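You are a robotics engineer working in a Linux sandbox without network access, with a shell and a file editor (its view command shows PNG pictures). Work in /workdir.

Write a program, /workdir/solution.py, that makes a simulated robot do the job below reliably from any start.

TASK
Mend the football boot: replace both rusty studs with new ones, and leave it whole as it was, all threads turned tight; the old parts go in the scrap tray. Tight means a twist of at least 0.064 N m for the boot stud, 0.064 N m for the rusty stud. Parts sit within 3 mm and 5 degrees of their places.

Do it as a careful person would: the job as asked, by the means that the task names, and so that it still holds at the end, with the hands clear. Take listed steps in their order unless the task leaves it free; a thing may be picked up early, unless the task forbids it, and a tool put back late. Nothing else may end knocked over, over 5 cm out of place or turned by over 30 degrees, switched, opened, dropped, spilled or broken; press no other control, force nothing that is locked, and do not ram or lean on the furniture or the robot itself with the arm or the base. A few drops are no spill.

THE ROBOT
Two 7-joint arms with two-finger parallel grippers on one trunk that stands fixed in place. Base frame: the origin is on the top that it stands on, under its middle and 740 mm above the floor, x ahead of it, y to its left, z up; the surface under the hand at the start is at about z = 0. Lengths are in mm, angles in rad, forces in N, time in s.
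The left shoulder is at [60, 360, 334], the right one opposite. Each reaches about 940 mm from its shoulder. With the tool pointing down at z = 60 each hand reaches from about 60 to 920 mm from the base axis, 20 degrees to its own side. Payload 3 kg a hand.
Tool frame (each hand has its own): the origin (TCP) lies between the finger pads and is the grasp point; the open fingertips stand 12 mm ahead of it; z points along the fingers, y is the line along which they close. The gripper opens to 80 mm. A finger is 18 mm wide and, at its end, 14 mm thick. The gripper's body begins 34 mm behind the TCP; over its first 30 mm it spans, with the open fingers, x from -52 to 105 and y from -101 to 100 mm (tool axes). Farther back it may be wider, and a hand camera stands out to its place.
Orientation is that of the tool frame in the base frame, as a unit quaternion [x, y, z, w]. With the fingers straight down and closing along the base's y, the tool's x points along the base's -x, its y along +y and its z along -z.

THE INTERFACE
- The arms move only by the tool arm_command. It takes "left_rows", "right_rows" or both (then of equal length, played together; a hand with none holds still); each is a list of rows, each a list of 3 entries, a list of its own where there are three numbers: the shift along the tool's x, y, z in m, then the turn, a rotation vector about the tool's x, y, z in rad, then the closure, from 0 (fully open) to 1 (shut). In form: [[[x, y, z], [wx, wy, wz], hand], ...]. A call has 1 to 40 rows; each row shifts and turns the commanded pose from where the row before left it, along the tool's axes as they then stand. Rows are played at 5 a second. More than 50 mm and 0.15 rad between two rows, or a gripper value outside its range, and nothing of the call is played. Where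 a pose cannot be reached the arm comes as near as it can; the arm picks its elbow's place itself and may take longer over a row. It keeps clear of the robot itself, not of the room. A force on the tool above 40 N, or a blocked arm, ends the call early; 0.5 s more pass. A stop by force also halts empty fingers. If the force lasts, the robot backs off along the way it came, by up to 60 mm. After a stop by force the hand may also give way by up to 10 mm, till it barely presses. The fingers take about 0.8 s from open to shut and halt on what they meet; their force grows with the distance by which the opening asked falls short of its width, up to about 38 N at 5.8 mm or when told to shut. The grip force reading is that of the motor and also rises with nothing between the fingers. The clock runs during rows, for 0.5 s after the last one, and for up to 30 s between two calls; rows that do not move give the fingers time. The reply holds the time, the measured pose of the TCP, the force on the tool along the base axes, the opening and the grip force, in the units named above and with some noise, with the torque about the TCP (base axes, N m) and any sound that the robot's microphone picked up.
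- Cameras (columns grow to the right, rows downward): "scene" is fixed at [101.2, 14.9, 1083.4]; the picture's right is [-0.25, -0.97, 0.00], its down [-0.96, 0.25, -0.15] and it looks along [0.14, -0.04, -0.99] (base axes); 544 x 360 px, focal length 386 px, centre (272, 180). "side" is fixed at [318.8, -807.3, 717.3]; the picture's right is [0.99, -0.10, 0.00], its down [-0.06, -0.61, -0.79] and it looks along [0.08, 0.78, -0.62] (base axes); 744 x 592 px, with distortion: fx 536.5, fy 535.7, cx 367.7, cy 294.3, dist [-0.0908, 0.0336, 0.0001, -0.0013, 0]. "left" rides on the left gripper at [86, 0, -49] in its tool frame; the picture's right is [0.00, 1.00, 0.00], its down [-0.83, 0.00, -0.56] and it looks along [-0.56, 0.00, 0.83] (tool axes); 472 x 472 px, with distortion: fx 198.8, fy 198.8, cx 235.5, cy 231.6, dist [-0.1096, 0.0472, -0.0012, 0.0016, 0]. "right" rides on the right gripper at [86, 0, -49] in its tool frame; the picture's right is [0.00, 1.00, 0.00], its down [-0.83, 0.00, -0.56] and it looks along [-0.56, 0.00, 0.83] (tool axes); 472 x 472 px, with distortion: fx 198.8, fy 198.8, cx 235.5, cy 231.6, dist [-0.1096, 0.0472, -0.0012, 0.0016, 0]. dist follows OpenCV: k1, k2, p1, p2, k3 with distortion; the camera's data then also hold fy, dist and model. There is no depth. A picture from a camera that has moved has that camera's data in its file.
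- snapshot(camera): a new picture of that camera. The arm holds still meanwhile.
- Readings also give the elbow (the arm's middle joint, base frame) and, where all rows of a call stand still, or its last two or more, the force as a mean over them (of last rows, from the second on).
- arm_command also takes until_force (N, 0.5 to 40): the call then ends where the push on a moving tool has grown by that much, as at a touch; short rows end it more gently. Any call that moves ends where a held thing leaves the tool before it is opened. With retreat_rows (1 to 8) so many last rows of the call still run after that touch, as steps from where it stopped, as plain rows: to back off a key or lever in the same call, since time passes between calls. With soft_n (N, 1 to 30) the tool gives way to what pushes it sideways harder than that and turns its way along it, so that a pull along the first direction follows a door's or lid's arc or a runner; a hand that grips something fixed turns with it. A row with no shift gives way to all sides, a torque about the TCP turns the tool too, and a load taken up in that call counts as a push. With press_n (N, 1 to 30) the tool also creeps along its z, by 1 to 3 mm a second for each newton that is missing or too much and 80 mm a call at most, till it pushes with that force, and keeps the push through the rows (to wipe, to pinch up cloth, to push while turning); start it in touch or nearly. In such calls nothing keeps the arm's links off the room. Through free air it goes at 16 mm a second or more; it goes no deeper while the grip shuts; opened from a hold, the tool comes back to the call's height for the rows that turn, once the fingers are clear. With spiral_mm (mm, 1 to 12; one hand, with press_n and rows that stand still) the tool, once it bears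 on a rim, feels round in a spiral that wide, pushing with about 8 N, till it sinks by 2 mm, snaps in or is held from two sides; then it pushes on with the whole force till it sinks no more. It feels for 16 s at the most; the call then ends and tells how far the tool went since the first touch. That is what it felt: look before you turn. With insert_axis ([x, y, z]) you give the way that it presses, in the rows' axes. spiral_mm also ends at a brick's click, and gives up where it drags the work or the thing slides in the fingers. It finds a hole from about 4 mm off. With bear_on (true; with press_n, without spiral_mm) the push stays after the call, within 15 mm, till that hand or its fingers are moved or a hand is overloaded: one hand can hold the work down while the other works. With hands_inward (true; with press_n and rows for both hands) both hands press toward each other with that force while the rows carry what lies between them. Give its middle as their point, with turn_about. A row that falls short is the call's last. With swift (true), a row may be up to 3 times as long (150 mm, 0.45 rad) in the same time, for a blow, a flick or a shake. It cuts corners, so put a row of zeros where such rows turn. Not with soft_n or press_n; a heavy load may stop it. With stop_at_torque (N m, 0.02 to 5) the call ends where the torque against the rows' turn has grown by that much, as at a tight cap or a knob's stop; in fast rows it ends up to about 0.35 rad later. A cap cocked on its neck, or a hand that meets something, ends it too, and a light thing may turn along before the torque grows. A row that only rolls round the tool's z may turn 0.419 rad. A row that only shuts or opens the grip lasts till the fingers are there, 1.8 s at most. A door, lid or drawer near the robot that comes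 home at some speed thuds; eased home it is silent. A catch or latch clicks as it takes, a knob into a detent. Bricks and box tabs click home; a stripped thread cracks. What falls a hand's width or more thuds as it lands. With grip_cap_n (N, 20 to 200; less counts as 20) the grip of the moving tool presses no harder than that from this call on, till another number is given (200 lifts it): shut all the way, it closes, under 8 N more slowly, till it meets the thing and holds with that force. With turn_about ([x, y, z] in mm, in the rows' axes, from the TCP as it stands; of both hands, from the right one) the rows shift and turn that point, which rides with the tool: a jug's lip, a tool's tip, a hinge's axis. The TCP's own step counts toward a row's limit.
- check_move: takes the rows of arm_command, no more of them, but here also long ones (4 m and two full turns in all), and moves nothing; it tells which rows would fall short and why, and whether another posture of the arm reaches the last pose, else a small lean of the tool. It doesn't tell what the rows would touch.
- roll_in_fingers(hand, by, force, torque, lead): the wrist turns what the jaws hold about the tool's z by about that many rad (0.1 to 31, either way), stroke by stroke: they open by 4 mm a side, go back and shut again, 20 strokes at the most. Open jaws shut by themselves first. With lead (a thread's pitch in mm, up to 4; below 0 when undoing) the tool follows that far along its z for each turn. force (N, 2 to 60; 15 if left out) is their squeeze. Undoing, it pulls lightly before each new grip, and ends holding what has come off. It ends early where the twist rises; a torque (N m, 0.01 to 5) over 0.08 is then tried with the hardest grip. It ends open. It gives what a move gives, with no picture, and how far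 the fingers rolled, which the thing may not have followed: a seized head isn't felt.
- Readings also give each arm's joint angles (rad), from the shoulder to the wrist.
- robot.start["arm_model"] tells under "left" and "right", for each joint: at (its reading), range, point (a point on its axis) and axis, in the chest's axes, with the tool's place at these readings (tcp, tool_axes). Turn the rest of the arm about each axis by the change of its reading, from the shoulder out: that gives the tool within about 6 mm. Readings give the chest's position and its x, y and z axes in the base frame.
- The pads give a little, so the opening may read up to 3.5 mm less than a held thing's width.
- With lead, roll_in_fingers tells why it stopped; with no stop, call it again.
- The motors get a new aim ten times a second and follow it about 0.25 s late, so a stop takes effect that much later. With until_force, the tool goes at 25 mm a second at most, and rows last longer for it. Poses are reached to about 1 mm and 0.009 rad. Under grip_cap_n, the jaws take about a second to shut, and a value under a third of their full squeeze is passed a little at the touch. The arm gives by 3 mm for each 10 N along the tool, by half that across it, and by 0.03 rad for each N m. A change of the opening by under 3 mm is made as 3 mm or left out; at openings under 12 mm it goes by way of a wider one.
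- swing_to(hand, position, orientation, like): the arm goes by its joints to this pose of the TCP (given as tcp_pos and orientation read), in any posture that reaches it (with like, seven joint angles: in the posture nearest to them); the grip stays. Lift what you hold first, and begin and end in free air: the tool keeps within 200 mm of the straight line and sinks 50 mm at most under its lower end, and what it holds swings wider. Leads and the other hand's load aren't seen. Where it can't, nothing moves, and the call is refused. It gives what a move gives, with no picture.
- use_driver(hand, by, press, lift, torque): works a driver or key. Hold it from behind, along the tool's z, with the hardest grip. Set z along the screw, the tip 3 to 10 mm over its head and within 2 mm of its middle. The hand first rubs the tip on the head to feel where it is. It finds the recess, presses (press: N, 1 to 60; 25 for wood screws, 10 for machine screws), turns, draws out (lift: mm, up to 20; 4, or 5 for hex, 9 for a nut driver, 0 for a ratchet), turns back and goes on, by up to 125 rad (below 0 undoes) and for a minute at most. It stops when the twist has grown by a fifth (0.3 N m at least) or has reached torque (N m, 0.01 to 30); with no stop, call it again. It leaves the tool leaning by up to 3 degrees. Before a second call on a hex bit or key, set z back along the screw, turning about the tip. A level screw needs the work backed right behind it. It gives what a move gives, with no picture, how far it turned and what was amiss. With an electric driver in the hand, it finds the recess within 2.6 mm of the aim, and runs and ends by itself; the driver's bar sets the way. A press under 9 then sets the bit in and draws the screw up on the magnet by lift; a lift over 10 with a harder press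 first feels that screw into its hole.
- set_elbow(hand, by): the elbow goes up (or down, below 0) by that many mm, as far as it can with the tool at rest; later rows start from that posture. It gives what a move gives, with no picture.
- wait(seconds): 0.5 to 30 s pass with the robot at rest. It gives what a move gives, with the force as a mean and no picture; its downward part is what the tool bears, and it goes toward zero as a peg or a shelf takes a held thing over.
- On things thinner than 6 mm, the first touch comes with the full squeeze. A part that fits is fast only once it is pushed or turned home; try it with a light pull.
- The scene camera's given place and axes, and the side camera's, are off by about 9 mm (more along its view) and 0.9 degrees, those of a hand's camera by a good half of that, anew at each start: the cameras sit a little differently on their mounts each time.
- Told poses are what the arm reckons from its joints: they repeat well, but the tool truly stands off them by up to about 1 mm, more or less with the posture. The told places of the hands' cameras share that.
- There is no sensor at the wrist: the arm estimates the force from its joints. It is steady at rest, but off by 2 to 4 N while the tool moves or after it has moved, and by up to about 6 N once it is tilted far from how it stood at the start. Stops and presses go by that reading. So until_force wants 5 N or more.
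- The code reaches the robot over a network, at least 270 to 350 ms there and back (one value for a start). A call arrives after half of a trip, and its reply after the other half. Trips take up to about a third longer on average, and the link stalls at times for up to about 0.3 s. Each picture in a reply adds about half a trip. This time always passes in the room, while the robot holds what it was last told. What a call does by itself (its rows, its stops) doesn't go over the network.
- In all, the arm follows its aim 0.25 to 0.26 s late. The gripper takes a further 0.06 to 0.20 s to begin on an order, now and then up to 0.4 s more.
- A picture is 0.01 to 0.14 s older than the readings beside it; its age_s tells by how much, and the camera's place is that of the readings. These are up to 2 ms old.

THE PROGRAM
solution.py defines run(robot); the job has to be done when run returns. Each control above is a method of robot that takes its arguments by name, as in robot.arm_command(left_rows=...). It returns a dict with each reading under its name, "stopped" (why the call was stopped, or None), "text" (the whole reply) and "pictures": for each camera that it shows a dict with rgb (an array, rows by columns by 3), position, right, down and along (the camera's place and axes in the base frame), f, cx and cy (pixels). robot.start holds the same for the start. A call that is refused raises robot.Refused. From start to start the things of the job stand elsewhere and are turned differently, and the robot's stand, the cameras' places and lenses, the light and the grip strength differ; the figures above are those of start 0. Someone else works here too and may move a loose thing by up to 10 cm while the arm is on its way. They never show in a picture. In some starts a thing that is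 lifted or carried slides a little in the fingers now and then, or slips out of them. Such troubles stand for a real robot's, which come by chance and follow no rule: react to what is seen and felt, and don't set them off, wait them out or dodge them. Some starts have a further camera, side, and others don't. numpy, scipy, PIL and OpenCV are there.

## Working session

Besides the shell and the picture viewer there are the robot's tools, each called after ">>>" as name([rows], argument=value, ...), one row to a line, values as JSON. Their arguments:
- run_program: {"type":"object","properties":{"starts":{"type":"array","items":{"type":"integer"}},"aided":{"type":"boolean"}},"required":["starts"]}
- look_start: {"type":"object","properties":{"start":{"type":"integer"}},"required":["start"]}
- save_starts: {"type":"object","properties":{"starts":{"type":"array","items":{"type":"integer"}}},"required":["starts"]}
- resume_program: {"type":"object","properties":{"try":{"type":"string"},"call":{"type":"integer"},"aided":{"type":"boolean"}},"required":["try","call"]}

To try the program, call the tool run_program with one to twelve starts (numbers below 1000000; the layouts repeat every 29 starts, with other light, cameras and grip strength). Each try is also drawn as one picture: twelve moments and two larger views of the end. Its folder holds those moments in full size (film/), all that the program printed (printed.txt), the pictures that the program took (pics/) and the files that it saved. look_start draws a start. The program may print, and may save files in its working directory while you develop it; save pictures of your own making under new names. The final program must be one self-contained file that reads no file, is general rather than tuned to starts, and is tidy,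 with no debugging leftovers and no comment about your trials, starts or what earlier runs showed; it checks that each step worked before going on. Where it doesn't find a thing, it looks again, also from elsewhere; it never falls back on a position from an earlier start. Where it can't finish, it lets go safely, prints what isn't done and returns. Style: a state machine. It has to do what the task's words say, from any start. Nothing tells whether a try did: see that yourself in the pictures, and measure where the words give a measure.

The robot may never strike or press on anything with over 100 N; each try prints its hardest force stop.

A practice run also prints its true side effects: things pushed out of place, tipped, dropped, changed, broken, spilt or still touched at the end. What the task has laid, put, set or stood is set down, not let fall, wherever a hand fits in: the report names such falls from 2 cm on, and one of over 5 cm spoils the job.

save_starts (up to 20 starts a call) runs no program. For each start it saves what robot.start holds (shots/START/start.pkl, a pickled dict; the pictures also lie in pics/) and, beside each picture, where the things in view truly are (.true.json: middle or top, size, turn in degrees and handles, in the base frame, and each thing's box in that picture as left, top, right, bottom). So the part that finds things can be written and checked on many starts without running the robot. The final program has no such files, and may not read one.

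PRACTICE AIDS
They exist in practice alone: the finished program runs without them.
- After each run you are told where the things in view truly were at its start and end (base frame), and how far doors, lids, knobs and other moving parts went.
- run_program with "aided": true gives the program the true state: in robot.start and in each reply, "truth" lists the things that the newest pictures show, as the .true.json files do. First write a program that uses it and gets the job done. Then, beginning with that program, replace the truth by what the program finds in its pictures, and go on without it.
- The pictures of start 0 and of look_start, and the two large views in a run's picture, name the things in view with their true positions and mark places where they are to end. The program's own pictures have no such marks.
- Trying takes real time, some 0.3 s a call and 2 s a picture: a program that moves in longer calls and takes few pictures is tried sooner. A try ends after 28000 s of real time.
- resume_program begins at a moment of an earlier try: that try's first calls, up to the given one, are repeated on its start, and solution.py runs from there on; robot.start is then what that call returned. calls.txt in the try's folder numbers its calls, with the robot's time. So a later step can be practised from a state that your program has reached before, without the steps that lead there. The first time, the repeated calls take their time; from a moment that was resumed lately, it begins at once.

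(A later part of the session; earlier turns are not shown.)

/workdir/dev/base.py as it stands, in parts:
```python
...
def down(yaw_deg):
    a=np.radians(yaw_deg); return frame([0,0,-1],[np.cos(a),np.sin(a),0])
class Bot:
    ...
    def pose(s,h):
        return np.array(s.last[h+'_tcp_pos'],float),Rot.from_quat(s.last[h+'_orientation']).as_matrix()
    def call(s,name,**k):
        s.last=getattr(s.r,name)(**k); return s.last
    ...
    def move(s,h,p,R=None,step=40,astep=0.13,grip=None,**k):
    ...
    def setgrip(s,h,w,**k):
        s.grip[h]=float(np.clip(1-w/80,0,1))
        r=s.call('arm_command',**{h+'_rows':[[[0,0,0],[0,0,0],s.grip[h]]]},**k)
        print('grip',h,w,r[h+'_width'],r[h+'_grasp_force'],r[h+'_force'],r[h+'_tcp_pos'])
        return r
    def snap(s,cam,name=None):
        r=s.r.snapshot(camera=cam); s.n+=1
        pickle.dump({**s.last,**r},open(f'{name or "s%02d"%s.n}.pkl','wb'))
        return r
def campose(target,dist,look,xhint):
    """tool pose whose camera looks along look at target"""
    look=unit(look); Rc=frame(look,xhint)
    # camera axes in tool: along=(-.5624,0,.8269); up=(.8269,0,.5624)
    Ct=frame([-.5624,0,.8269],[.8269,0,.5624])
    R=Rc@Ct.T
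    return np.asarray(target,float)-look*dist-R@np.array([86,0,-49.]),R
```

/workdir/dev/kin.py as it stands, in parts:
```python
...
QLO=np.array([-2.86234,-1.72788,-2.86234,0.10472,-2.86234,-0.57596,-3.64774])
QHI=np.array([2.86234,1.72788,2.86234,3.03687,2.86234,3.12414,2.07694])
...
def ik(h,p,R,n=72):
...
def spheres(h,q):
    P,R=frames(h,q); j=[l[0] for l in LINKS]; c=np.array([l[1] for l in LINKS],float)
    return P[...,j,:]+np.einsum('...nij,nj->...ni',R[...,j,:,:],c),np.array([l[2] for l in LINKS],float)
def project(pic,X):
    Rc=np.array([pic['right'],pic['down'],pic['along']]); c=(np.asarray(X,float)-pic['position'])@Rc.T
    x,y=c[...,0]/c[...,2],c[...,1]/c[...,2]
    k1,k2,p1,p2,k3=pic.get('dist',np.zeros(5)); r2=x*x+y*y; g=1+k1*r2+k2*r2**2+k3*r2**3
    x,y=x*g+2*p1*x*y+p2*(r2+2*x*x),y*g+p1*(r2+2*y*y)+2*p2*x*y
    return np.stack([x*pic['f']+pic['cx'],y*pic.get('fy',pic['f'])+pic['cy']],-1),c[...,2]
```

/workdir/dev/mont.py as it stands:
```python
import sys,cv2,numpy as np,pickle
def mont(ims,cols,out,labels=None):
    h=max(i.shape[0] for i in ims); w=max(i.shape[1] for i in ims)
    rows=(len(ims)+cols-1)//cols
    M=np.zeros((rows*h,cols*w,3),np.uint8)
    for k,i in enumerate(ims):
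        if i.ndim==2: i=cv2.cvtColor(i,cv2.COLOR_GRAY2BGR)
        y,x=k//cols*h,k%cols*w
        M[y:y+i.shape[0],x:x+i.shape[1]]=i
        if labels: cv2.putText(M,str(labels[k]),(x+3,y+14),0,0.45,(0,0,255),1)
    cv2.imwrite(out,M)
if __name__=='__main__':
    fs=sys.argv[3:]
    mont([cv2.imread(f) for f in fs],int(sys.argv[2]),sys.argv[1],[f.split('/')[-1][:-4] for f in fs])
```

View /workdir/tmp/m.png

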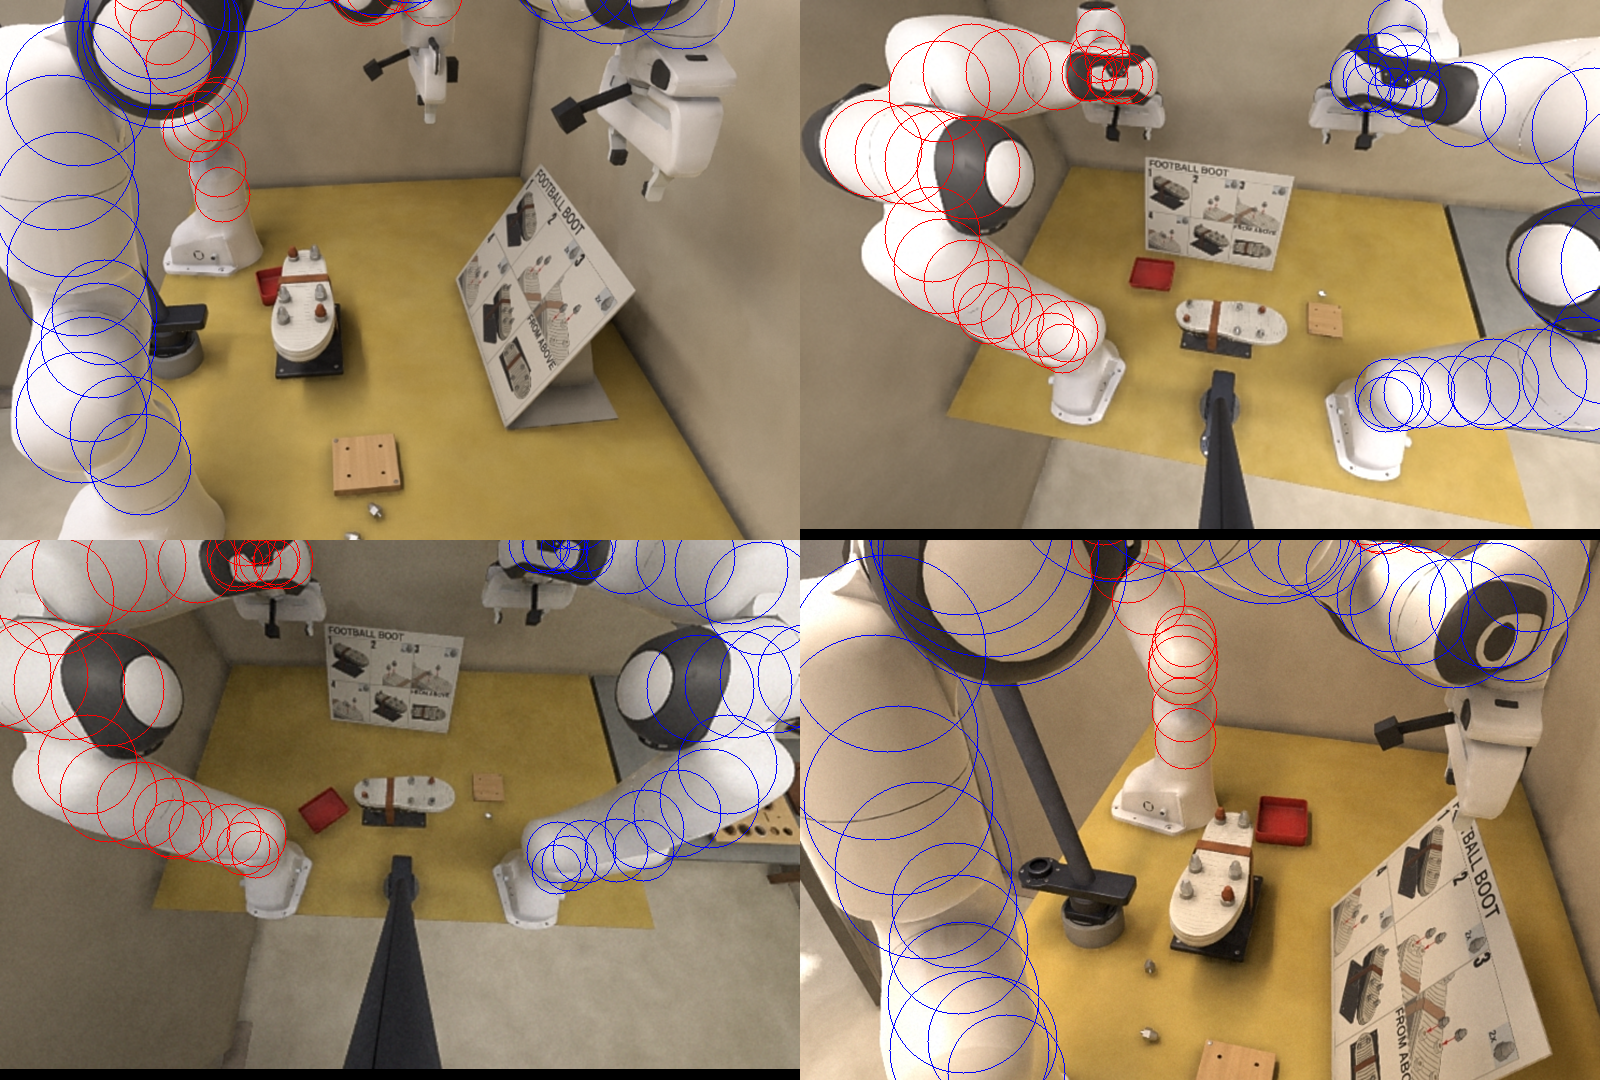

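```bash
cd /workdir; cat > dev/e3.py <<'E'
def short(r,h='right'):
    t=[l for l in r['text'].split('\n') if not l.startswith(('left_','chest','right_','left j','right j'))]
    print('   ',t,r[h+'_tcp_pos'],r[h+'_width'],r[h+'_force'],r[h+'_torque'],r[h+'_joint angles'])
def goto(b,h,p,R):
    Q=ik(h,p,R)
    if not len(Q): print('no ik',p); return False
    q0=np.array(b.last[h+'_joint angles'])
    m=np.minimum(Q-QLO,QHI-Q).min(1); c,r=spheres(h,Q)
    cost=np.abs(Q-q0).sum(1)*0.1-np.minimum(m,.4)*5-np.minimum((c[:,8:,2]-r[8:]).min(1),230)/50
    for i in np.argsort(cost)[:12:3]:
        try:
            r=b.call('swing_to',hand=h,position=list(map(float,p)),orientation=Rot.from_matrix(R).as_quat().tolist(),like=Q[i].tolist())
            print('goto',np.round(Q[i],2)); short(r,h); return True
        except b.r.Refused as e: print('refused',np.round(p),np.round(Q[i],2),e)
    return False
def run(robot):
    b=Bot(robot); h='right'
    b.move(h,[450,-100,380],down(180))
    b.setgrip(h,30)
    p,R=campose([430,-100,440],280,[0,-1,0],[0,0,-1]); goto(b,'left',p,R); b.snap('left')
    b.move(h,[450,-100,380],down(270)); b.snap('left')
    b.move(h,[450,-100,380],down(0)); b.snap('left')
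    b.move(h,[450,-100,380],down(270));
    b.move(h,[450,-100,380],down(180))
    b.move(h,[450,-100,380],down(90)); b.snap('left')
    b.move(h,[450,-100,380],down(180))
    goto(b,'left',[450,400,400],down(180))
    b.setgrip(h,80)
    for tgt,d,look in(([246,-20,80],270,[-1,.55,-.1]),([246,-20,80],300,[-.3,1,-.15]),([246,0,80],220,[-1,0,-.2]),([30,0,80],260,[-1,.3,-1.2]),([651,-12,133],250,[1,0,-.9])):
        p,R=campose(tgt,d,look,[0,0,-1]); print(p)
        if goto(b,h,[p[0],p[1],max(p[2],330)],R):
            b.move(h,p,R,step=15,until_force=10); b.snap(h); b.move(h,[p[0],p[1],max(p[2],330)],R)
    goto(b,h,[450,-400,400],down(180)); h='left'
    for tgt,d,look in(([246,40,80],270,[-1,-.55,-.1]),([246,20,80],300,[-.35,-1,-.15]),([30,0,80],330,[-1,-1,-.5])):
        p,R=campose(tgt,d,look,[0,0,-1]); print(p)
        if goto(b,h,[p[0],p[1],max(p[2],330)],R):
            b.move(h,p,R,step=15,until_force=10); b.snap(h); b.move(h,[p[0],p[1],max(p[2],330)],R)
E
cat dev/base.py dev/kin.py dev/e3.py > solution.py
```

```text
(no output)
```

>>> run_program(starts=[0], aided=true)

```text
start 0: the program ran to its end; ended at 139 s after 49 calls; force stops 0; side effects: none; picture: runs/007_start0/film.png
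truly, at the start (base frame, mm): boot stud middle [266.0, 108.0, 150.0], turned -90.0 degrees; boot stud middle [307.0, -391.0, 8.0], turned -118.0 degrees; boot stud middle [276.0, -18.0, 150.0], turned -90.0 degrees; boot stud middle [215.0, -18.0, 150.0], turned -90.0 degrees; boot stud middle [339.0, -352.0, 8.0], turned -144.0 degrees; boot stud middle [216.0, -74.0, 150.0], turned -90.0 degrees; rusty stud middle [226.0, 108.0, 150.0], turned -90.0 degrees; rusty stud middle [276.0, -74.0, 150.0], turned -90.0 degrees; scrap top [201.0, 206.0, 4.0], turned -167.0 degrees; leaflet middle [651.0, -12.0, 133.0], turned -90.0 degrees
truly, at the end (base frame, mm): boot stud middle [266.0, 108.0, 150.0], turned -90.0 degrees; boot stud middle [307.0, -391.0, 8.0], turned -118.0 degrees; boot stud middle [276.0, -18.0, 150.0], turned -90.0 degrees; boot stud middle [215.0, -18.0, 150.0], turned -90.0 degrees; boot stud middle [339.0, -352.0, 8.0], turned -144.0 degrees; boot stud middle [216.0, -74.0, 150.0], turned -90.0 degrees; rusty stud middle [226.0, 108.0, 150.0], turned -90.0 degrees; rusty stud middle [276.0, -74.0, 150.0], turned -90.0 degrees; scrap top [201.0, 206.0, 4.0], turned -167.0 degrees; scrap tray middle [201.0, 206.0, 14.0], turned -167.0 degrees
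330. ] err [-0.1 -0.3  0.4] 0.008 F [0.9, 1.4, -1.1] w 79.9 stop None q [0.208, -1.194, 0.908, 2.615, 0.915, 1.611, -2.227]
[560.37835521 -12.         273.15613532]
goto [-1.21 -1.08  1.44  1.94  1.07  1.27 -0.02]
    ['time: 93.2'] [561.0, -12.6, 329.7] 79.9 [1.1, 3.6, 3.5] [-0.11, 0.15, -0.03] [-1.199, -1.028, 1.459, 1.941, 1.03, 1.234, 0.002]
move right [560.4 -12.  273.2] err [ 0.1  0.  -0.2] 0.007 F [2.2, 3.8, 2.3] w 79.9 stop None q [-1.208, -1.07, 1.552, 2.0, 1.105, 1.141, -0.033]
move right [560.4 -12.  330. ] err [-0.7  0.1  1.3] 0.006 F [1.4, -0.3, 0.9] w 79.9 stop None q [-1.194, -1.016, 1.461, 1.943, 1.018, 1.227, 0.007]
goto [-1.22 -0.88  0.84  2.37  0.62  1.47 -0.66]
    ['time: 100.8'] [450.3, -399.4, 399.9] 79.9 [2.7, 3.1, 0.5] [-0.18, 0.24, 0.05] [-1.218, -0.885, 0.846, 2.368, 0.62, 1.471, -0.668]
[400.76163828 125.11890105 139.19759077]
goto [-0.68 -0.07  0.96  2.18  0.63  1.71 -2.52]
    ['time: 104.9'] [400.8, 125.2, 329.6] 79.9 [1.7, 0.9, 1.0] [-0.08, 0.26, 0.02] [-0.536, -0.063, 0.829, 2.182, 0.627, 1.698, -2.512]
move left [400.8 125.1 139.2] err [-1.1 -0.4  0.3] 0.004 F [0.4, -0.7, 3.6] w 79.9 stop None q [-0.483, 0.419, 0.834, 2.316, 0.38, 1.168, -2.503]
move left [400.8 125.1 330. ] err [0.5 0.2 0.5] 0.003 F [-0.1, -0.7, -1.2] w 79.9 stop None q [-0.614, -0.063, 0.904, 2.176, 0.628, 1.707, -2.513]
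[313.03733194 211.53523412 152.71918553]
goto [-1.29 -1.4   0.91  2.71  1.23  2.46 -2.68]
    ['time: 118.7'] [312.9, 211.2, 329.7] 79.9 [0.8, -2.4, 2.1] [0.26, 0.08, -0.14] [-1.189, -1.297, 0.881, 2.724, 1.211, 2.335, -2.623]
move left [313.  211.5 152.7] err [0.4 0.7 0.5] 0.009 F [1.1, -1.5, 3.8] w 79.9 stop None q [-1.237, -1.243, 1.449, 2.869, 1.592, 2.093, -2.841]
move left [313.  211.5 330. ] err [-1.5 -0.2  0.1] 0.009 F [0.0, -0.7, -1.1] w 79.9 stop None q [-1.18, -1.302, 0.873, 2.73, 1.21, 2.33, -2.621]
[180.47946032 150.47946032 201.43630734]
refused [180. 150. 330.] [-0.6  -1.53  0.73  2.83  1.06  2.33 -2.6 ] it found no way there; nothing moved
goto [-0.2  -1.25  0.55  2.88  0.96  1.94 -2.36]
    ['time: 131.8'] [180.6, 150.8, 329.7] 79.9 [1.1, -1.0, 2.0] [-0.02, 0.05, -0.13] [-0.188, -1.244, 0.548, 2.885, 0.956, 1.932, -2.354]
move left [180.5 150.5 201.4] err [ 1.1 -1.1  8.4] 0.005 F [-0.5, -1.0, 1.3] w 79.9 stop None q [-0.546, -1.724, 1.168, 3.03, 1.464, 2.354, -2.662]
move left [180.5 150.5 330. ] err [   0.9   -1.2 -115.6] 0.005 F [-0.2, -0.8, -0.2] w 79.9 stop None q [-0.552, -1.721, 1.147, 3.025, 1.443, 2.356, -2.662]
```

```bash
cd /workdir; head -32 runs/007_start0/printed.txt | cut -c1-220; python3 dev/mont.py tmp/m.png 4 $(ls runs/007_start0/pics/*.png | grep -v /000_)
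```

```text
move right [ 450 -100  380] err [0.  0.6 0. ] 0.002 F [1.3, 0.7, -0.4] w 79.9 stop None q [0.316, -0.281, 0.25, 2.243, 0.073, 1.171, 0.529]
grip right 30 30.0 0.0 [1.2, 0.5, -0.5] [450.3, -99.6, 379.9]
goto [ 0.05 -0.55  0.23  2.41  1.15  1.24 -1.71]
    ['time: 7.4'] [429.7, 90.9, 483.3] 79.9 [-0.8, -0.9, -0.5] [-0.07, 0.07, -0.11] [0.084, -0.55, 0.204, 2.416, 1.145, 1.216, -1.705]
move right [ 450 -100  380] err [0.4 0.6 0. ] 0.003 F [1.5, 2.1, 1.1] w 30.0 stop None q [0.489, -0.269, 0.091, 2.239, 0.026, 1.173, -1.005]
move right [ 450 -100  380] err [ 0.   0.  -0.4] 0.004 F [1.5, 1.5, 1.8] w 30.0 stop None q [0.656, -0.272, -0.063, 2.244, -0.021, 1.168, -2.538]
move right [ 450 -100  380] err [ 0.2 -0.4 -0.8] 0.009 F [0.1, 3.5, 1.3] w 30.0 stop None q [0.475, -0.272, 0.103, 2.243, 0.03, 1.171, -1.0]
move right [ 450 -100  380] err [ 0.2 -0.6  0.9] 0.002 F [1.2, 0.9, 2.9] w 30.0 stop None q [0.291, -0.284, 0.271, 2.241, 0.084, 1.175, 0.52]
move right [ 450 -100  380] err [ 0.3 -0.2 -0.4] 0.003 F [2.3, 1.2, 0.1] w 30.0 stop None q [0.093, -0.302, 0.452, 2.239, 0.14, 1.18, 2.046]
move right [ 450 -100  380] err [ 0.   0.  -0.2] 0.008 F [2.7, 2.9, 0.1] w 30.0 stop None q [0.288, -0.283, 0.274, 2.243, 0.084, 1.171, 0.511]
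goto [-0.29 -0.53  0.16  2.41  0.09  1.26 -0.18]
    ['time: 32.8'] [449.9, 400.4, 400.1] 79.9 [2.6, -1.5, 0.5] [0.14, 0.16, 0.02] [-0.286, -0.529, 0.155, 2.41, 0.082, 1.258, -0.178]
grip right 80 79.9 0.0 [2.7, 2.9, 0.0] [450.1, -100.2, 379.7]
[ 400.76163828 -105.11890105  139.19759077]
goto [ 1.23 -0.04 -0.88  2.17  0.6   1.65 -2.44]
    ['time: 39.5'] [400.5, -104.9, 330.1] 79.9 [3.5, -1.3, -1.3] [0.21, 0.16, -0.08] [0.894, -0.028, -0.545, 2.166, 0.611, 1.653, -2.445]
move right [ 400.8 -105.1  139.2] err [ 0.2  0.2 -0.2] 0.01 F [1.1, 0.2, 2.1] w 79.9 stop None q [0.857, 0.358, -0.489, 2.241, 0.796, 1.405, -2.791]
move right [ 400.8 -105.1  330. ] err [-0.9  0.3 -0.4] 0.008 F [2.6, -0.9, 0.0] w 79.9 stop None q [0.84, -0.031, -0.487, 2.171, 0.609, 1.648, -2.44]
[ 304.26788464 -214.22628215  153.1357277 ]
goto [ 1.95  1.35 -2.29  2.76  1.22  2.36 -2.6 ]
    ['time: 54.4'] [304.0, -213.7, 330.1] 79.9 [3.3, 1.1, 1.9] [-0.05, 0.19, 0.26] [1.976, 1.326, -2.299, 2.766, 1.213, 2.335, -2.585]
move right [ 304.3 -214.2  153.1] err [ 0.2 -0.4 -0.4] 0.005 F [2.2, -0.9, 4.4] w 79.9 stop None q [1.955, 1.26, -1.71, 2.927, 1.628, 2.084, -2.794]
move right [ 304.3 -214.2  330. ] err [ 0.  -1.6  0.3] 0.006 F [2.8, -0.3, 1.9] w 79.9 stop None q [1.974, 1.33, -2.3, 2.768, 1.21, 2.332, -2.585]
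[366.03007547   0.         148.42311583]
goto [ 1.83  1.15 -1.75  1.79  1.1   2.41 -3.16]
    ['time: 67.1'] [366.0, 0.6, 330.2] 79.9 [1.4, -2.3, -1.7] [0.27, 0.05, -0.19] [1.826, 1.157, -1.754, 1.785, 1.107, 2.423, -3.166]
move right [366.    0.  148.4] err [-0.1 -0.1 -0.8] 0.006 F [3.0, -0.8, 0.2] w 79.9 stop None q [1.829, 1.346, -1.496, 1.937, 1.316, 2.194, -3.246]
move right [366.   0. 330.] err [0.3 0.5 1.3] 0.006 F [4.0, -0.2, -2.5] w 79.9 stop None q [1.824, 1.157, -1.754, 1.78, 1.105, 2.428, -3.171]
[106.10776902 -22.83233071 237.6853764 ]
goto [ 0.15 -1.26  0.93  2.61  0.96  1.68 -2.28]
    ['time: 82.7'] [106.5, -22.9, 329.8] 79.9 [1.1, 1.6, 1.3] [0.04, 0.15, -0.03] [0.204, -1.187, 0.908, 2.613, 0.915, 1.614, -2.238]
move right [106.1 -22.8 237.7] err [-0.4  0.   0. ] 0.006 F [3.0, 1.9, 0.7] w 79.9 stop None q [0.225, -1.171, 1.134, 2.752, 1.117, 1.428, -2.285]
```

View /workdir/tmp/m.png

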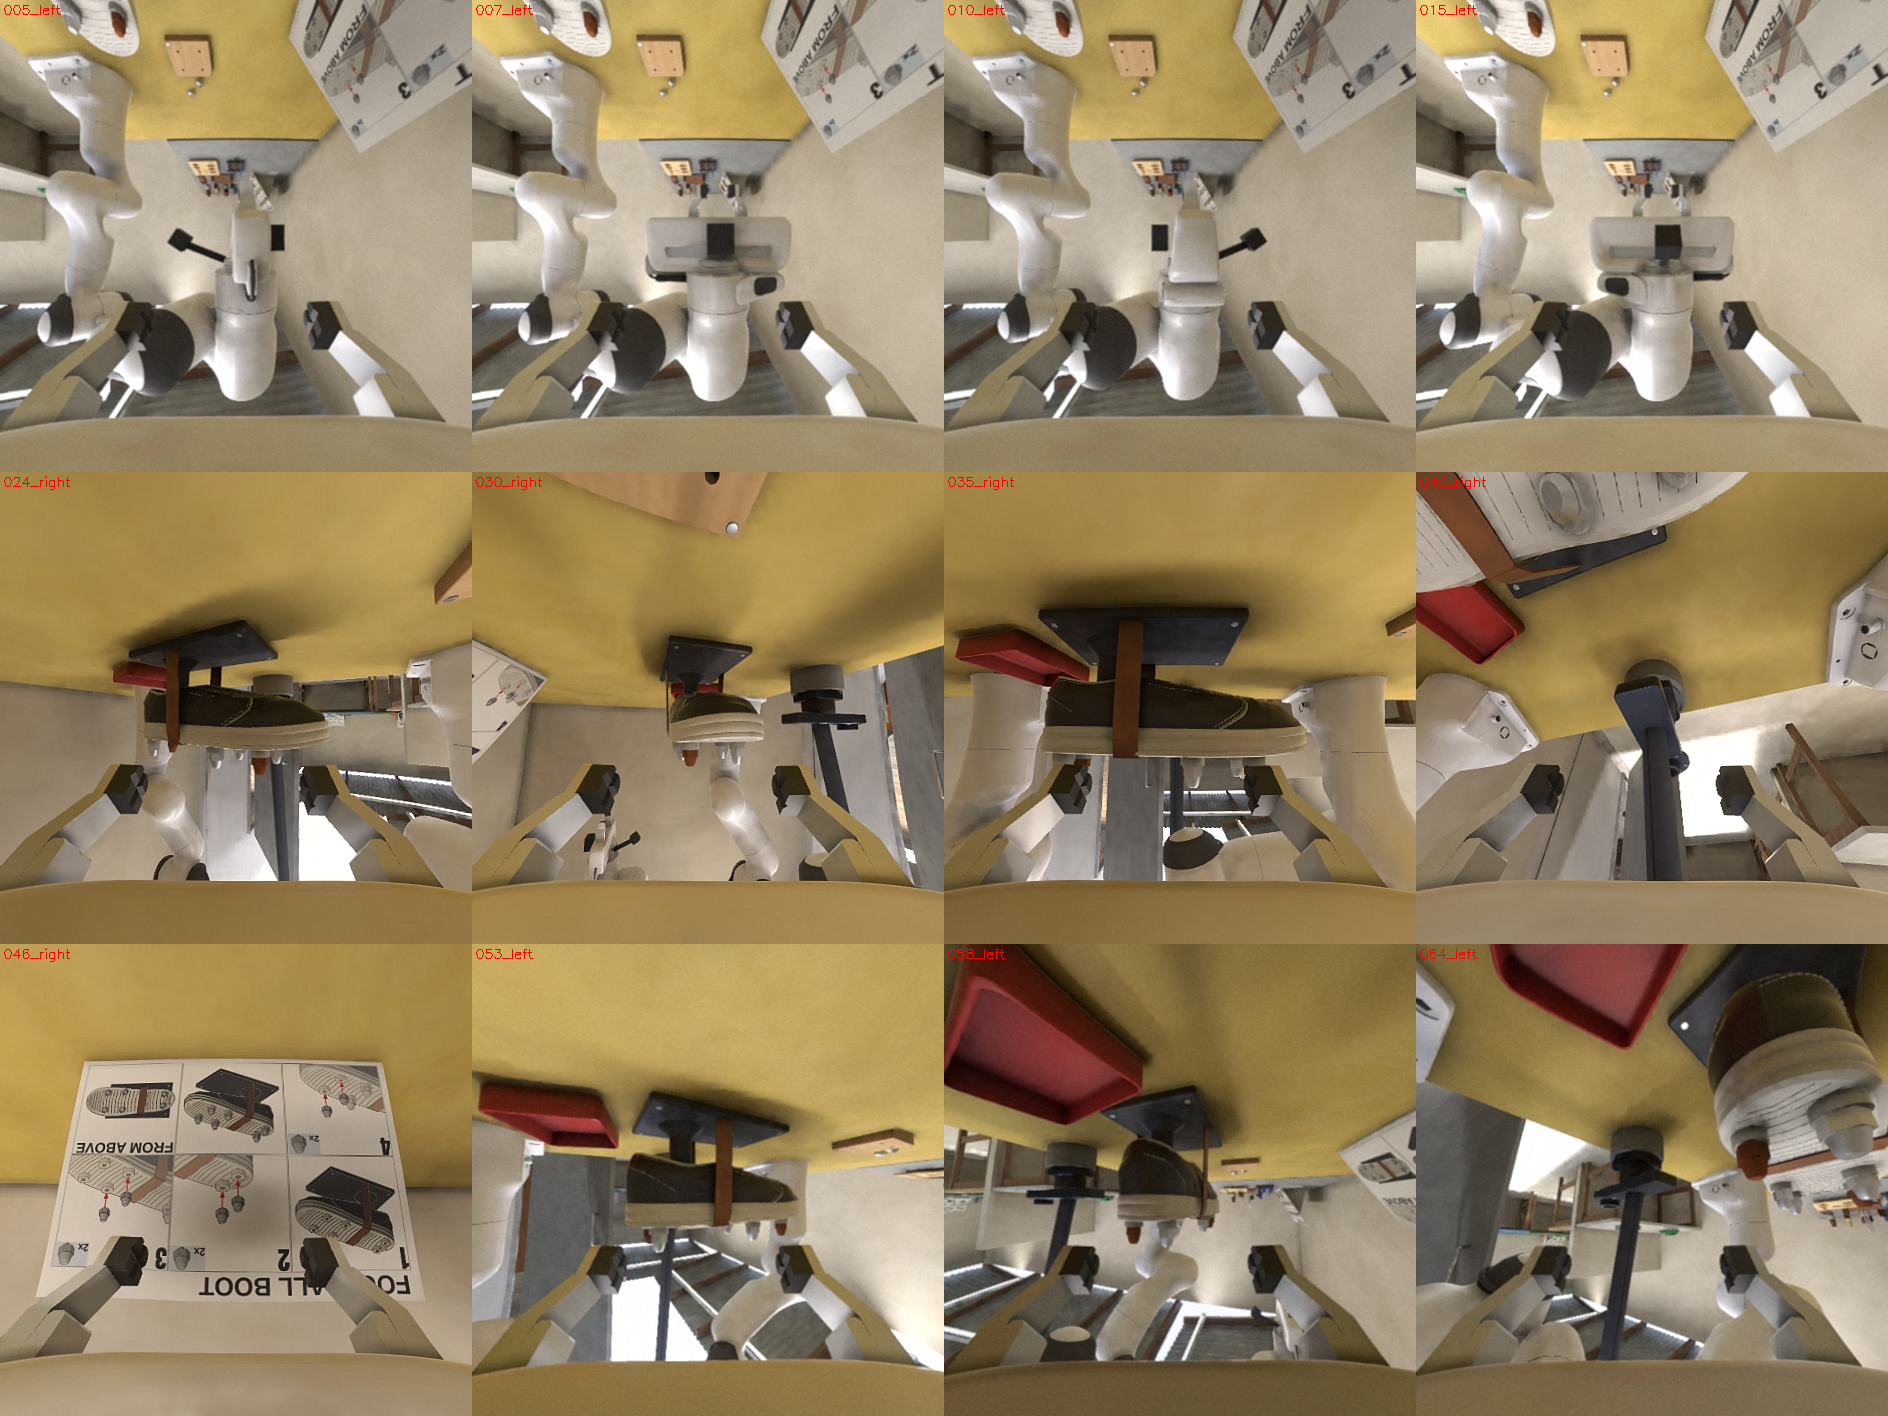

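```bash
cd /workdir; cat > dev/rect.py <<'E'
import numpy as np,cv2
from kin import project
def rect(pic,o,u,v,ur,vr,s=2,step=20,grid=True):
    a=np.arange(ur[0],ur[1],1/s); b=np.arange(vr[1],vr[0],-1/s)
    X=np.asarray(o,float)+a[None,:,None]*np.asarray(u)+b[:,None,None]*np.asarray(v)
    uv,z=project(pic,X); uv[z<0]=-1
    im=cv2.remap(np.ascontiguousarray(pic['rgb'][:,:,::-1]),uv[...,0].astype('f4'),uv[...,1].astype('f4'),cv2.INTER_CUBIC)
    if grid:
        ov=im.copy()
        for t in range(int(np.ceil(ur[0]/step))*step,int(ur[1]),step):
            x=int((t-ur[0])*s); cv2.line(ov,(x,0),(x,im.shape[0]),(255,255,0),1)
        for t in range(int(np.ceil(vr[0]/step))*step,int(vr[1]),step):
            y=int((vr[1]-t)*s); cv2.line(ov,(0,y),(im.shape[1],y),(255,255,0),1)
        im=cv2.addWeighted(im,.7,ov,.3,0)
        for t in range(int(np.ceil(ur[0]/step/2))*step*2,int(ur[1]),step*2):
            cv2.putText(im,str(t),(int((t-ur[0])*s)-8,im.shape[0]-4),0,.38,(0,0,255),1)
        for t in range(int(np.ceil(vr[0]/step))*step,int(vr[1]),step):
            cv2.putText(im,str(t),(0,int((vr[1]-t)*s)+4),0,.38,(0,0,255),1)
    return im
E
cat > tmp/t.py <<'E'
import sys; sys.path.insert(0,'dev')
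from kin import *; import pickle,cv2
from mont import mont
from rect import rect
L=lambda i:pickle.load(open(f'runs/007_start0/s{i:02d}.pkl','rb'))
ims=[]
for i,ax in((1,0),(2,1),(3,0),(4,1)):
    s=L(i); p=np.array(s['right_tcp_pos']); R=Rot.from_quat(s['right_orientation']).as_matrix()
    ims.append(rect(s['pictures']['left'],p,R[:,ax],-R[:,2],(-130,130),(-30,200),s=2.2))
mont(ims[:3],3,'tmp/m.png')
ims=[rect(L(7)['pictures']['right'],[246,0,0],[0,1,0],[0,0,1],(-170,170),(-20,190),s=2.2),
rect(L(6)['pictures']['right'],[0,-40,0],[1,0,0],[0,0,1],(-60,330),(-20,190),s=2.2),
rect(L(11)['pictures']['left'],[0,0,0],[1,0,0],[0,0,1],(-160,180),(-20,270),s=2.2),
rect(pickle.load(open('runs/005_start0/s06.pkl','rb'))['pictures']['right'],[246,0,138],[0,1,0],[-1,0,0],(-170,170),(-110,110),s=2.5)]
mont(ims,2,'tmp/m2.png')
E
python3 tmp/t.py
```

```text
(no output)
```

View /workdir/tmp/m.png

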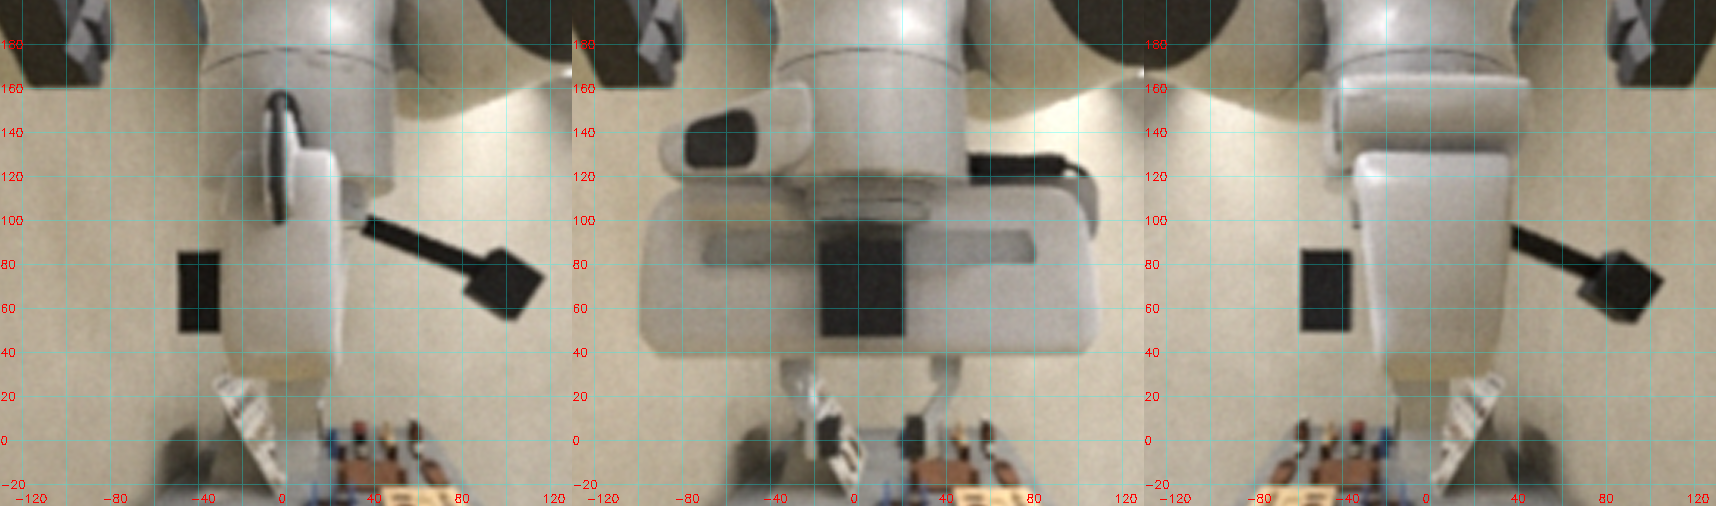

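View /workdir/tmp/m2.png

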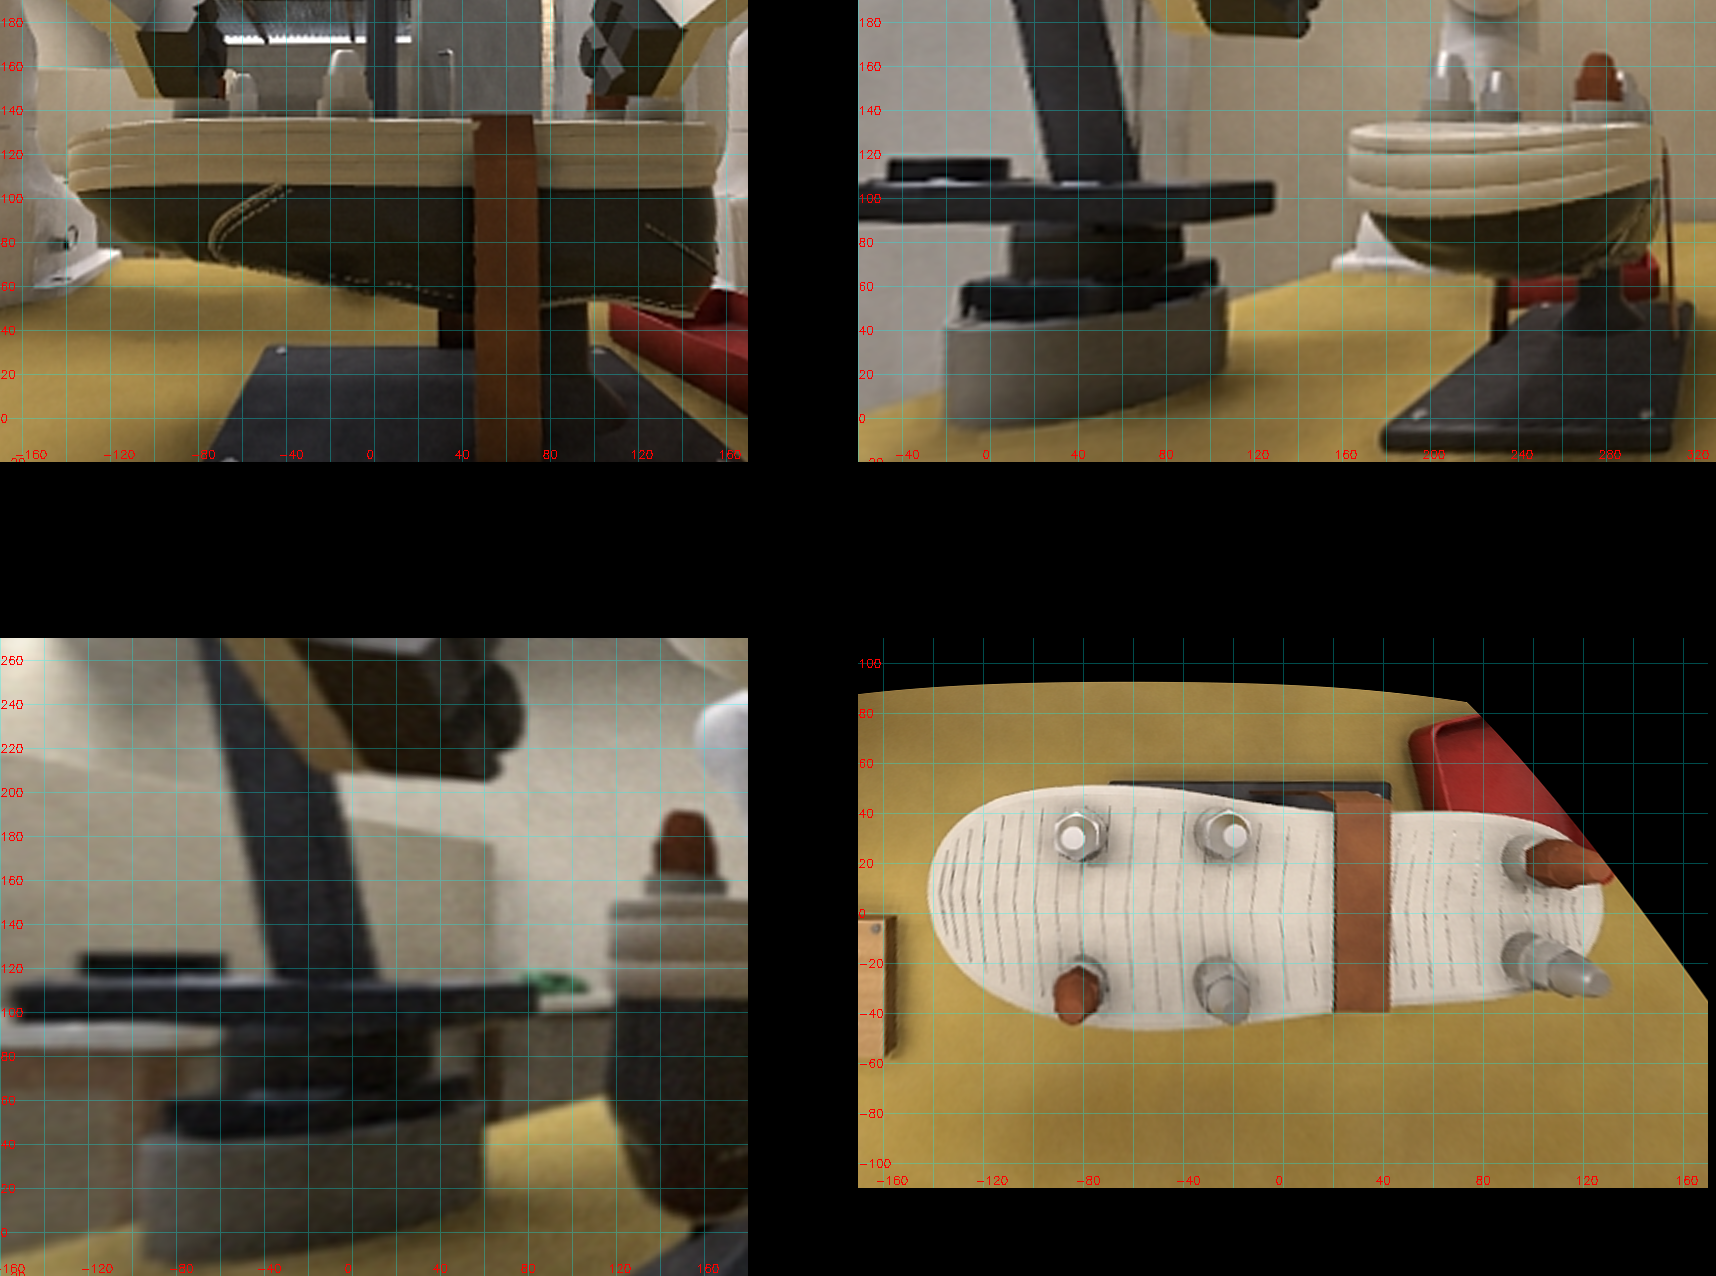

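```bash
cd /workdir; cat > dev/util.py <<'E'
def short(r,h='right'):
    t=[l for l in r['text'].split('\n') if not l.startswith(('left_','chest','right_','left j','right j'))]
    print('   ',t,r[h+'_tcp_pos'],'w',r[h+'_width'],r[h+'_grasp_force'],'F',r[h+'_force'],'T',r[h+'_torque'],'q7',r[h+'_joint angles'][6])
def tr(r,near=None,rad=40):
    print('   truth',[(t['name'][:5],t['centre'],t['yaw'],t['tilt'],t['foot_top_z']) for t in r['truth'] if 'stud' in t['name'] and (near is None or np.linalg.norm(np.array(t['centre'])-near)<rad)])
E
cat > dev/e4.py <<'E'
def run(robot):
    b=Bot(robot); h='right'; H=np.array([276.2,-73.6,150])
    short(robot.start)
    b.grip[h]=1.0
    p,R=b.pose(h)
    b.move(h,p+[0,0,25],step=10); tr(b.snap(h),H)
    b.move(h,p+[0,0,25],down(315)); b.move(h,p+[0,0,25],down(180)); tr(b.snap(h),H)
    for dx in(0,.7,1.4,2.2,3.2):
        b.move(h,[H[0]+dx,H[1],168],down(180),step=8); b.move(h,[H[0]+dx,H[1],168],down(180)); short(b.call('wait',seconds=.6))
        b.move(h,[H[0]+dx,H[1],158],down(180),step=.7,until_force=5); short(b.call('wait',seconds=.6)); tr(b.snap(h),H)
        b.move(h,[H[0]+dx,H[1],168],down(180),step=5)
    b.move(h,[H[0],H[1],168],down(180),step=8)
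    b.move(h,[H[0],H[1],158],down(180),step=.7,until_force=5)
    b.setgrip(h,32); b.call('wait',seconds=1); tr(b.snap(h),H)
    b.move(h,[H[0],H[1],190],down(180),step=8); tr(b.snap(h),H)
    b.move(h,[H[0],H[1],161],down(180),step=4,until_force=5)
    for i in range(4):
        r=b.call('roll_in_fingers',hand=h,by=30,force=15,lead=0.8,torque=0.08); short(r); tr(b.snap(h),H)
        if r['stopped']: break
E
cat dev/base.py dev/util.py dev/e4.py > solution.py
```

```text
(no output)
```

>>> resume_program(try="006_start0", call=24, aided=true)

```text
start 0: the program ran to its end; ended at 325 s after 50 calls; force stops 1, the hardest at 40 N; side effects: none; picture: runs/008_start0/film.png
truly, at the start (base frame, mm): boot stud middle [266.0, 108.0, 150.0], turned -90.0 degrees; boot stud middle [307.0, -391.0, 8.0], turned -118.0 degrees; boot stud middle [276.0, -18.0, 150.0], turned -90.0 degrees; boot stud middle [215.0, -18.0, 150.0], turned -90.0 degrees; boot stud middle [339.0, -352.0, 8.0], turned -144.0 degrees; boot stud middle [216.0, -74.0, 150.0], turned -90.0 degrees; rusty stud middle [226.0, 108.0, 150.0], turned -90.0 degrees; rusty stud middle [276.0, -74.0, 150.0], turned -90.0 degrees; scrap top [201.0, 206.0, 4.0], turned -167.0 degrees; leaflet middle [651.0, -12.0, 133.0], turned -90.0 degrees
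truly, at the end (base frame, mm): boot stud middle [266.0, 108.0, 150.0], turned -90.0 degrees; boot stud middle [307.0, -391.0, 8.0], turned -118.0 degrees; boot stud middle [276.0, -18.0, 150.0], turned -90.0 degrees; boot stud middle [215.0, -18.0, 150.0], turned -90.0 degrees; boot stud middle [339.0, -352.0, 8.0], turned -144.0 degrees; boot stud middle [216.0, -74.0, 150.0], turned -90.0 degrees; rusty stud middle [226.0, 108.0, 150.0], turned -90.0 degrees; rusty stud middle [526.0, -104.0, 8.0], turned -139.0 degrees; scrap top [201.0, 206.0, 4.0], turned -167.0 degrees; scrap tray middle [201.0, 206.0, 14.0], turned -167.0 degrees; leaflet middle [651.0, -12.0, 133.0], turned -90.0 degrees
.2 stop None q [0.377, -0.293, 0.607, 2.838, 0.316, 0.567, 0.693]
move right [279.4 -73.6 168. ] err [ 0.3  0.1 -0.1] 0.007 F [-0.1, 2.9, -0.4] w 15.2 stop None q [0.365, -0.286, 0.614, 2.829, 0.302, 0.576, 0.703]
move right [279.4 -73.6 168. ] err [0.3 0.  0. ] 0.004 F [-0.3, 3.5, 0.1] w 15.2 stop None q [0.372, -0.288, 0.609, 2.834, 0.312, 0.565, 0.695]
    ['time: 255.2', 'stops so far: 1, the hardest at 40 N'] [279.7, -73.6, 168.0] w 15.2 38.2 F [-0.1, 3.5, 0.2] T [-0.06, -0.1, -0.1] q7 0.695
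move right [279.4 -73.6 158. ] err [-0.6 -0.1  5.1] 0.004 F [1.0, 0.7, 3.4] w 15.2 stop stopped in row 10 (right hand): the force on the tool changed by as much as was asked; the commanded pose now lies on the row's line, as far along as the tool got q [0.368, -0.274, 0.614, 2.84, 0.307, 0.546, 0.7]
    ['time: 259.4', 'stops so far: 1, the hardest at 40 N'] [278.8, -73.7, 163.1] w 15.2 38.2 F [1.0, 0.6, 3.2] T [0.09, 0.03, 0.06] q7 0.7
   truth [('rusty', [276.0, -74.0, 154.0], 60.0, 0, [142.0, 167.0])]
move right [279.4 -73.6 168. ] err [ 0.7 -0.3  0.2] 0.009 F [1.1, 1.3, 0.4] w 15.2 stop None q [0.367, -0.291, 0.614, 2.834, 0.304, 0.567, 0.709]
move right [276.2 -73.6 168. ] err [-0.4  0.3 -0.4] 0.006 F [1.2, 1.7, 0.6] w 15.2 stop None q [0.38, -0.295, 0.609, 2.838, 0.316, 0.574, 0.696]
move right [276.2 -73.6 158. ] err [-0.3  0.2  5.9] 0.004 F [0.8, 3.0, 0.8] w 15.2 stop stopped in row 9 (right hand): the force on the tool changed by as much as was asked; the commanded pose now lies on the row's line, as far along as the tool got q [0.372, -0.281, 0.62, 2.84, 0.307, 0.557, 0.712]
grip right 32 31.8 0.0 [1.0, 2.7, 1.1] [276.0, -73.3, 163.9]
   truth [('rusty', [273.0, -73.0, 156.0], 60.0, 0, [143.0, 168.0])]
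move right [276.2 -73.6 190. ] err [-0.5  0.2  0.1] 0.003 F [-0.3, 1.7, -2.0] w 31.8 stop None q [0.398, -0.372, 0.588, 2.824, 0.332, 0.66, 0.691]
   truth [('rusty', [273.0, -73.0, 156.0], 60.0, 0, [143.0, 168.0])]
move right [276.2 -73.6 161. ] err [ 0.4  0.  17.1] 0.005 F [2.3, 1.7, 0.4] w 31.8 stop stopped in row 5 (right hand): the force on the tool changed by as much as was asked; the commanded pose now lies on the row's line, as far along as the tool got q [0.391, -0.332, 0.599, 2.834, 0.328, 0.606, 0.693]
    ['time: 324.0', 'heard: thud', 'stops so far: 1, the hardest at 40 N', 'fingers rolled: 10.996', 'strokes: 5', 'stopped: the grip shut on nothing'] [276.8, -73.7, 174.2] w 0.0 0.2 F [1.6, 2.2, 3.0] T [-0.18, 0.13, -0.02] q7 -0.766
   truth []
```

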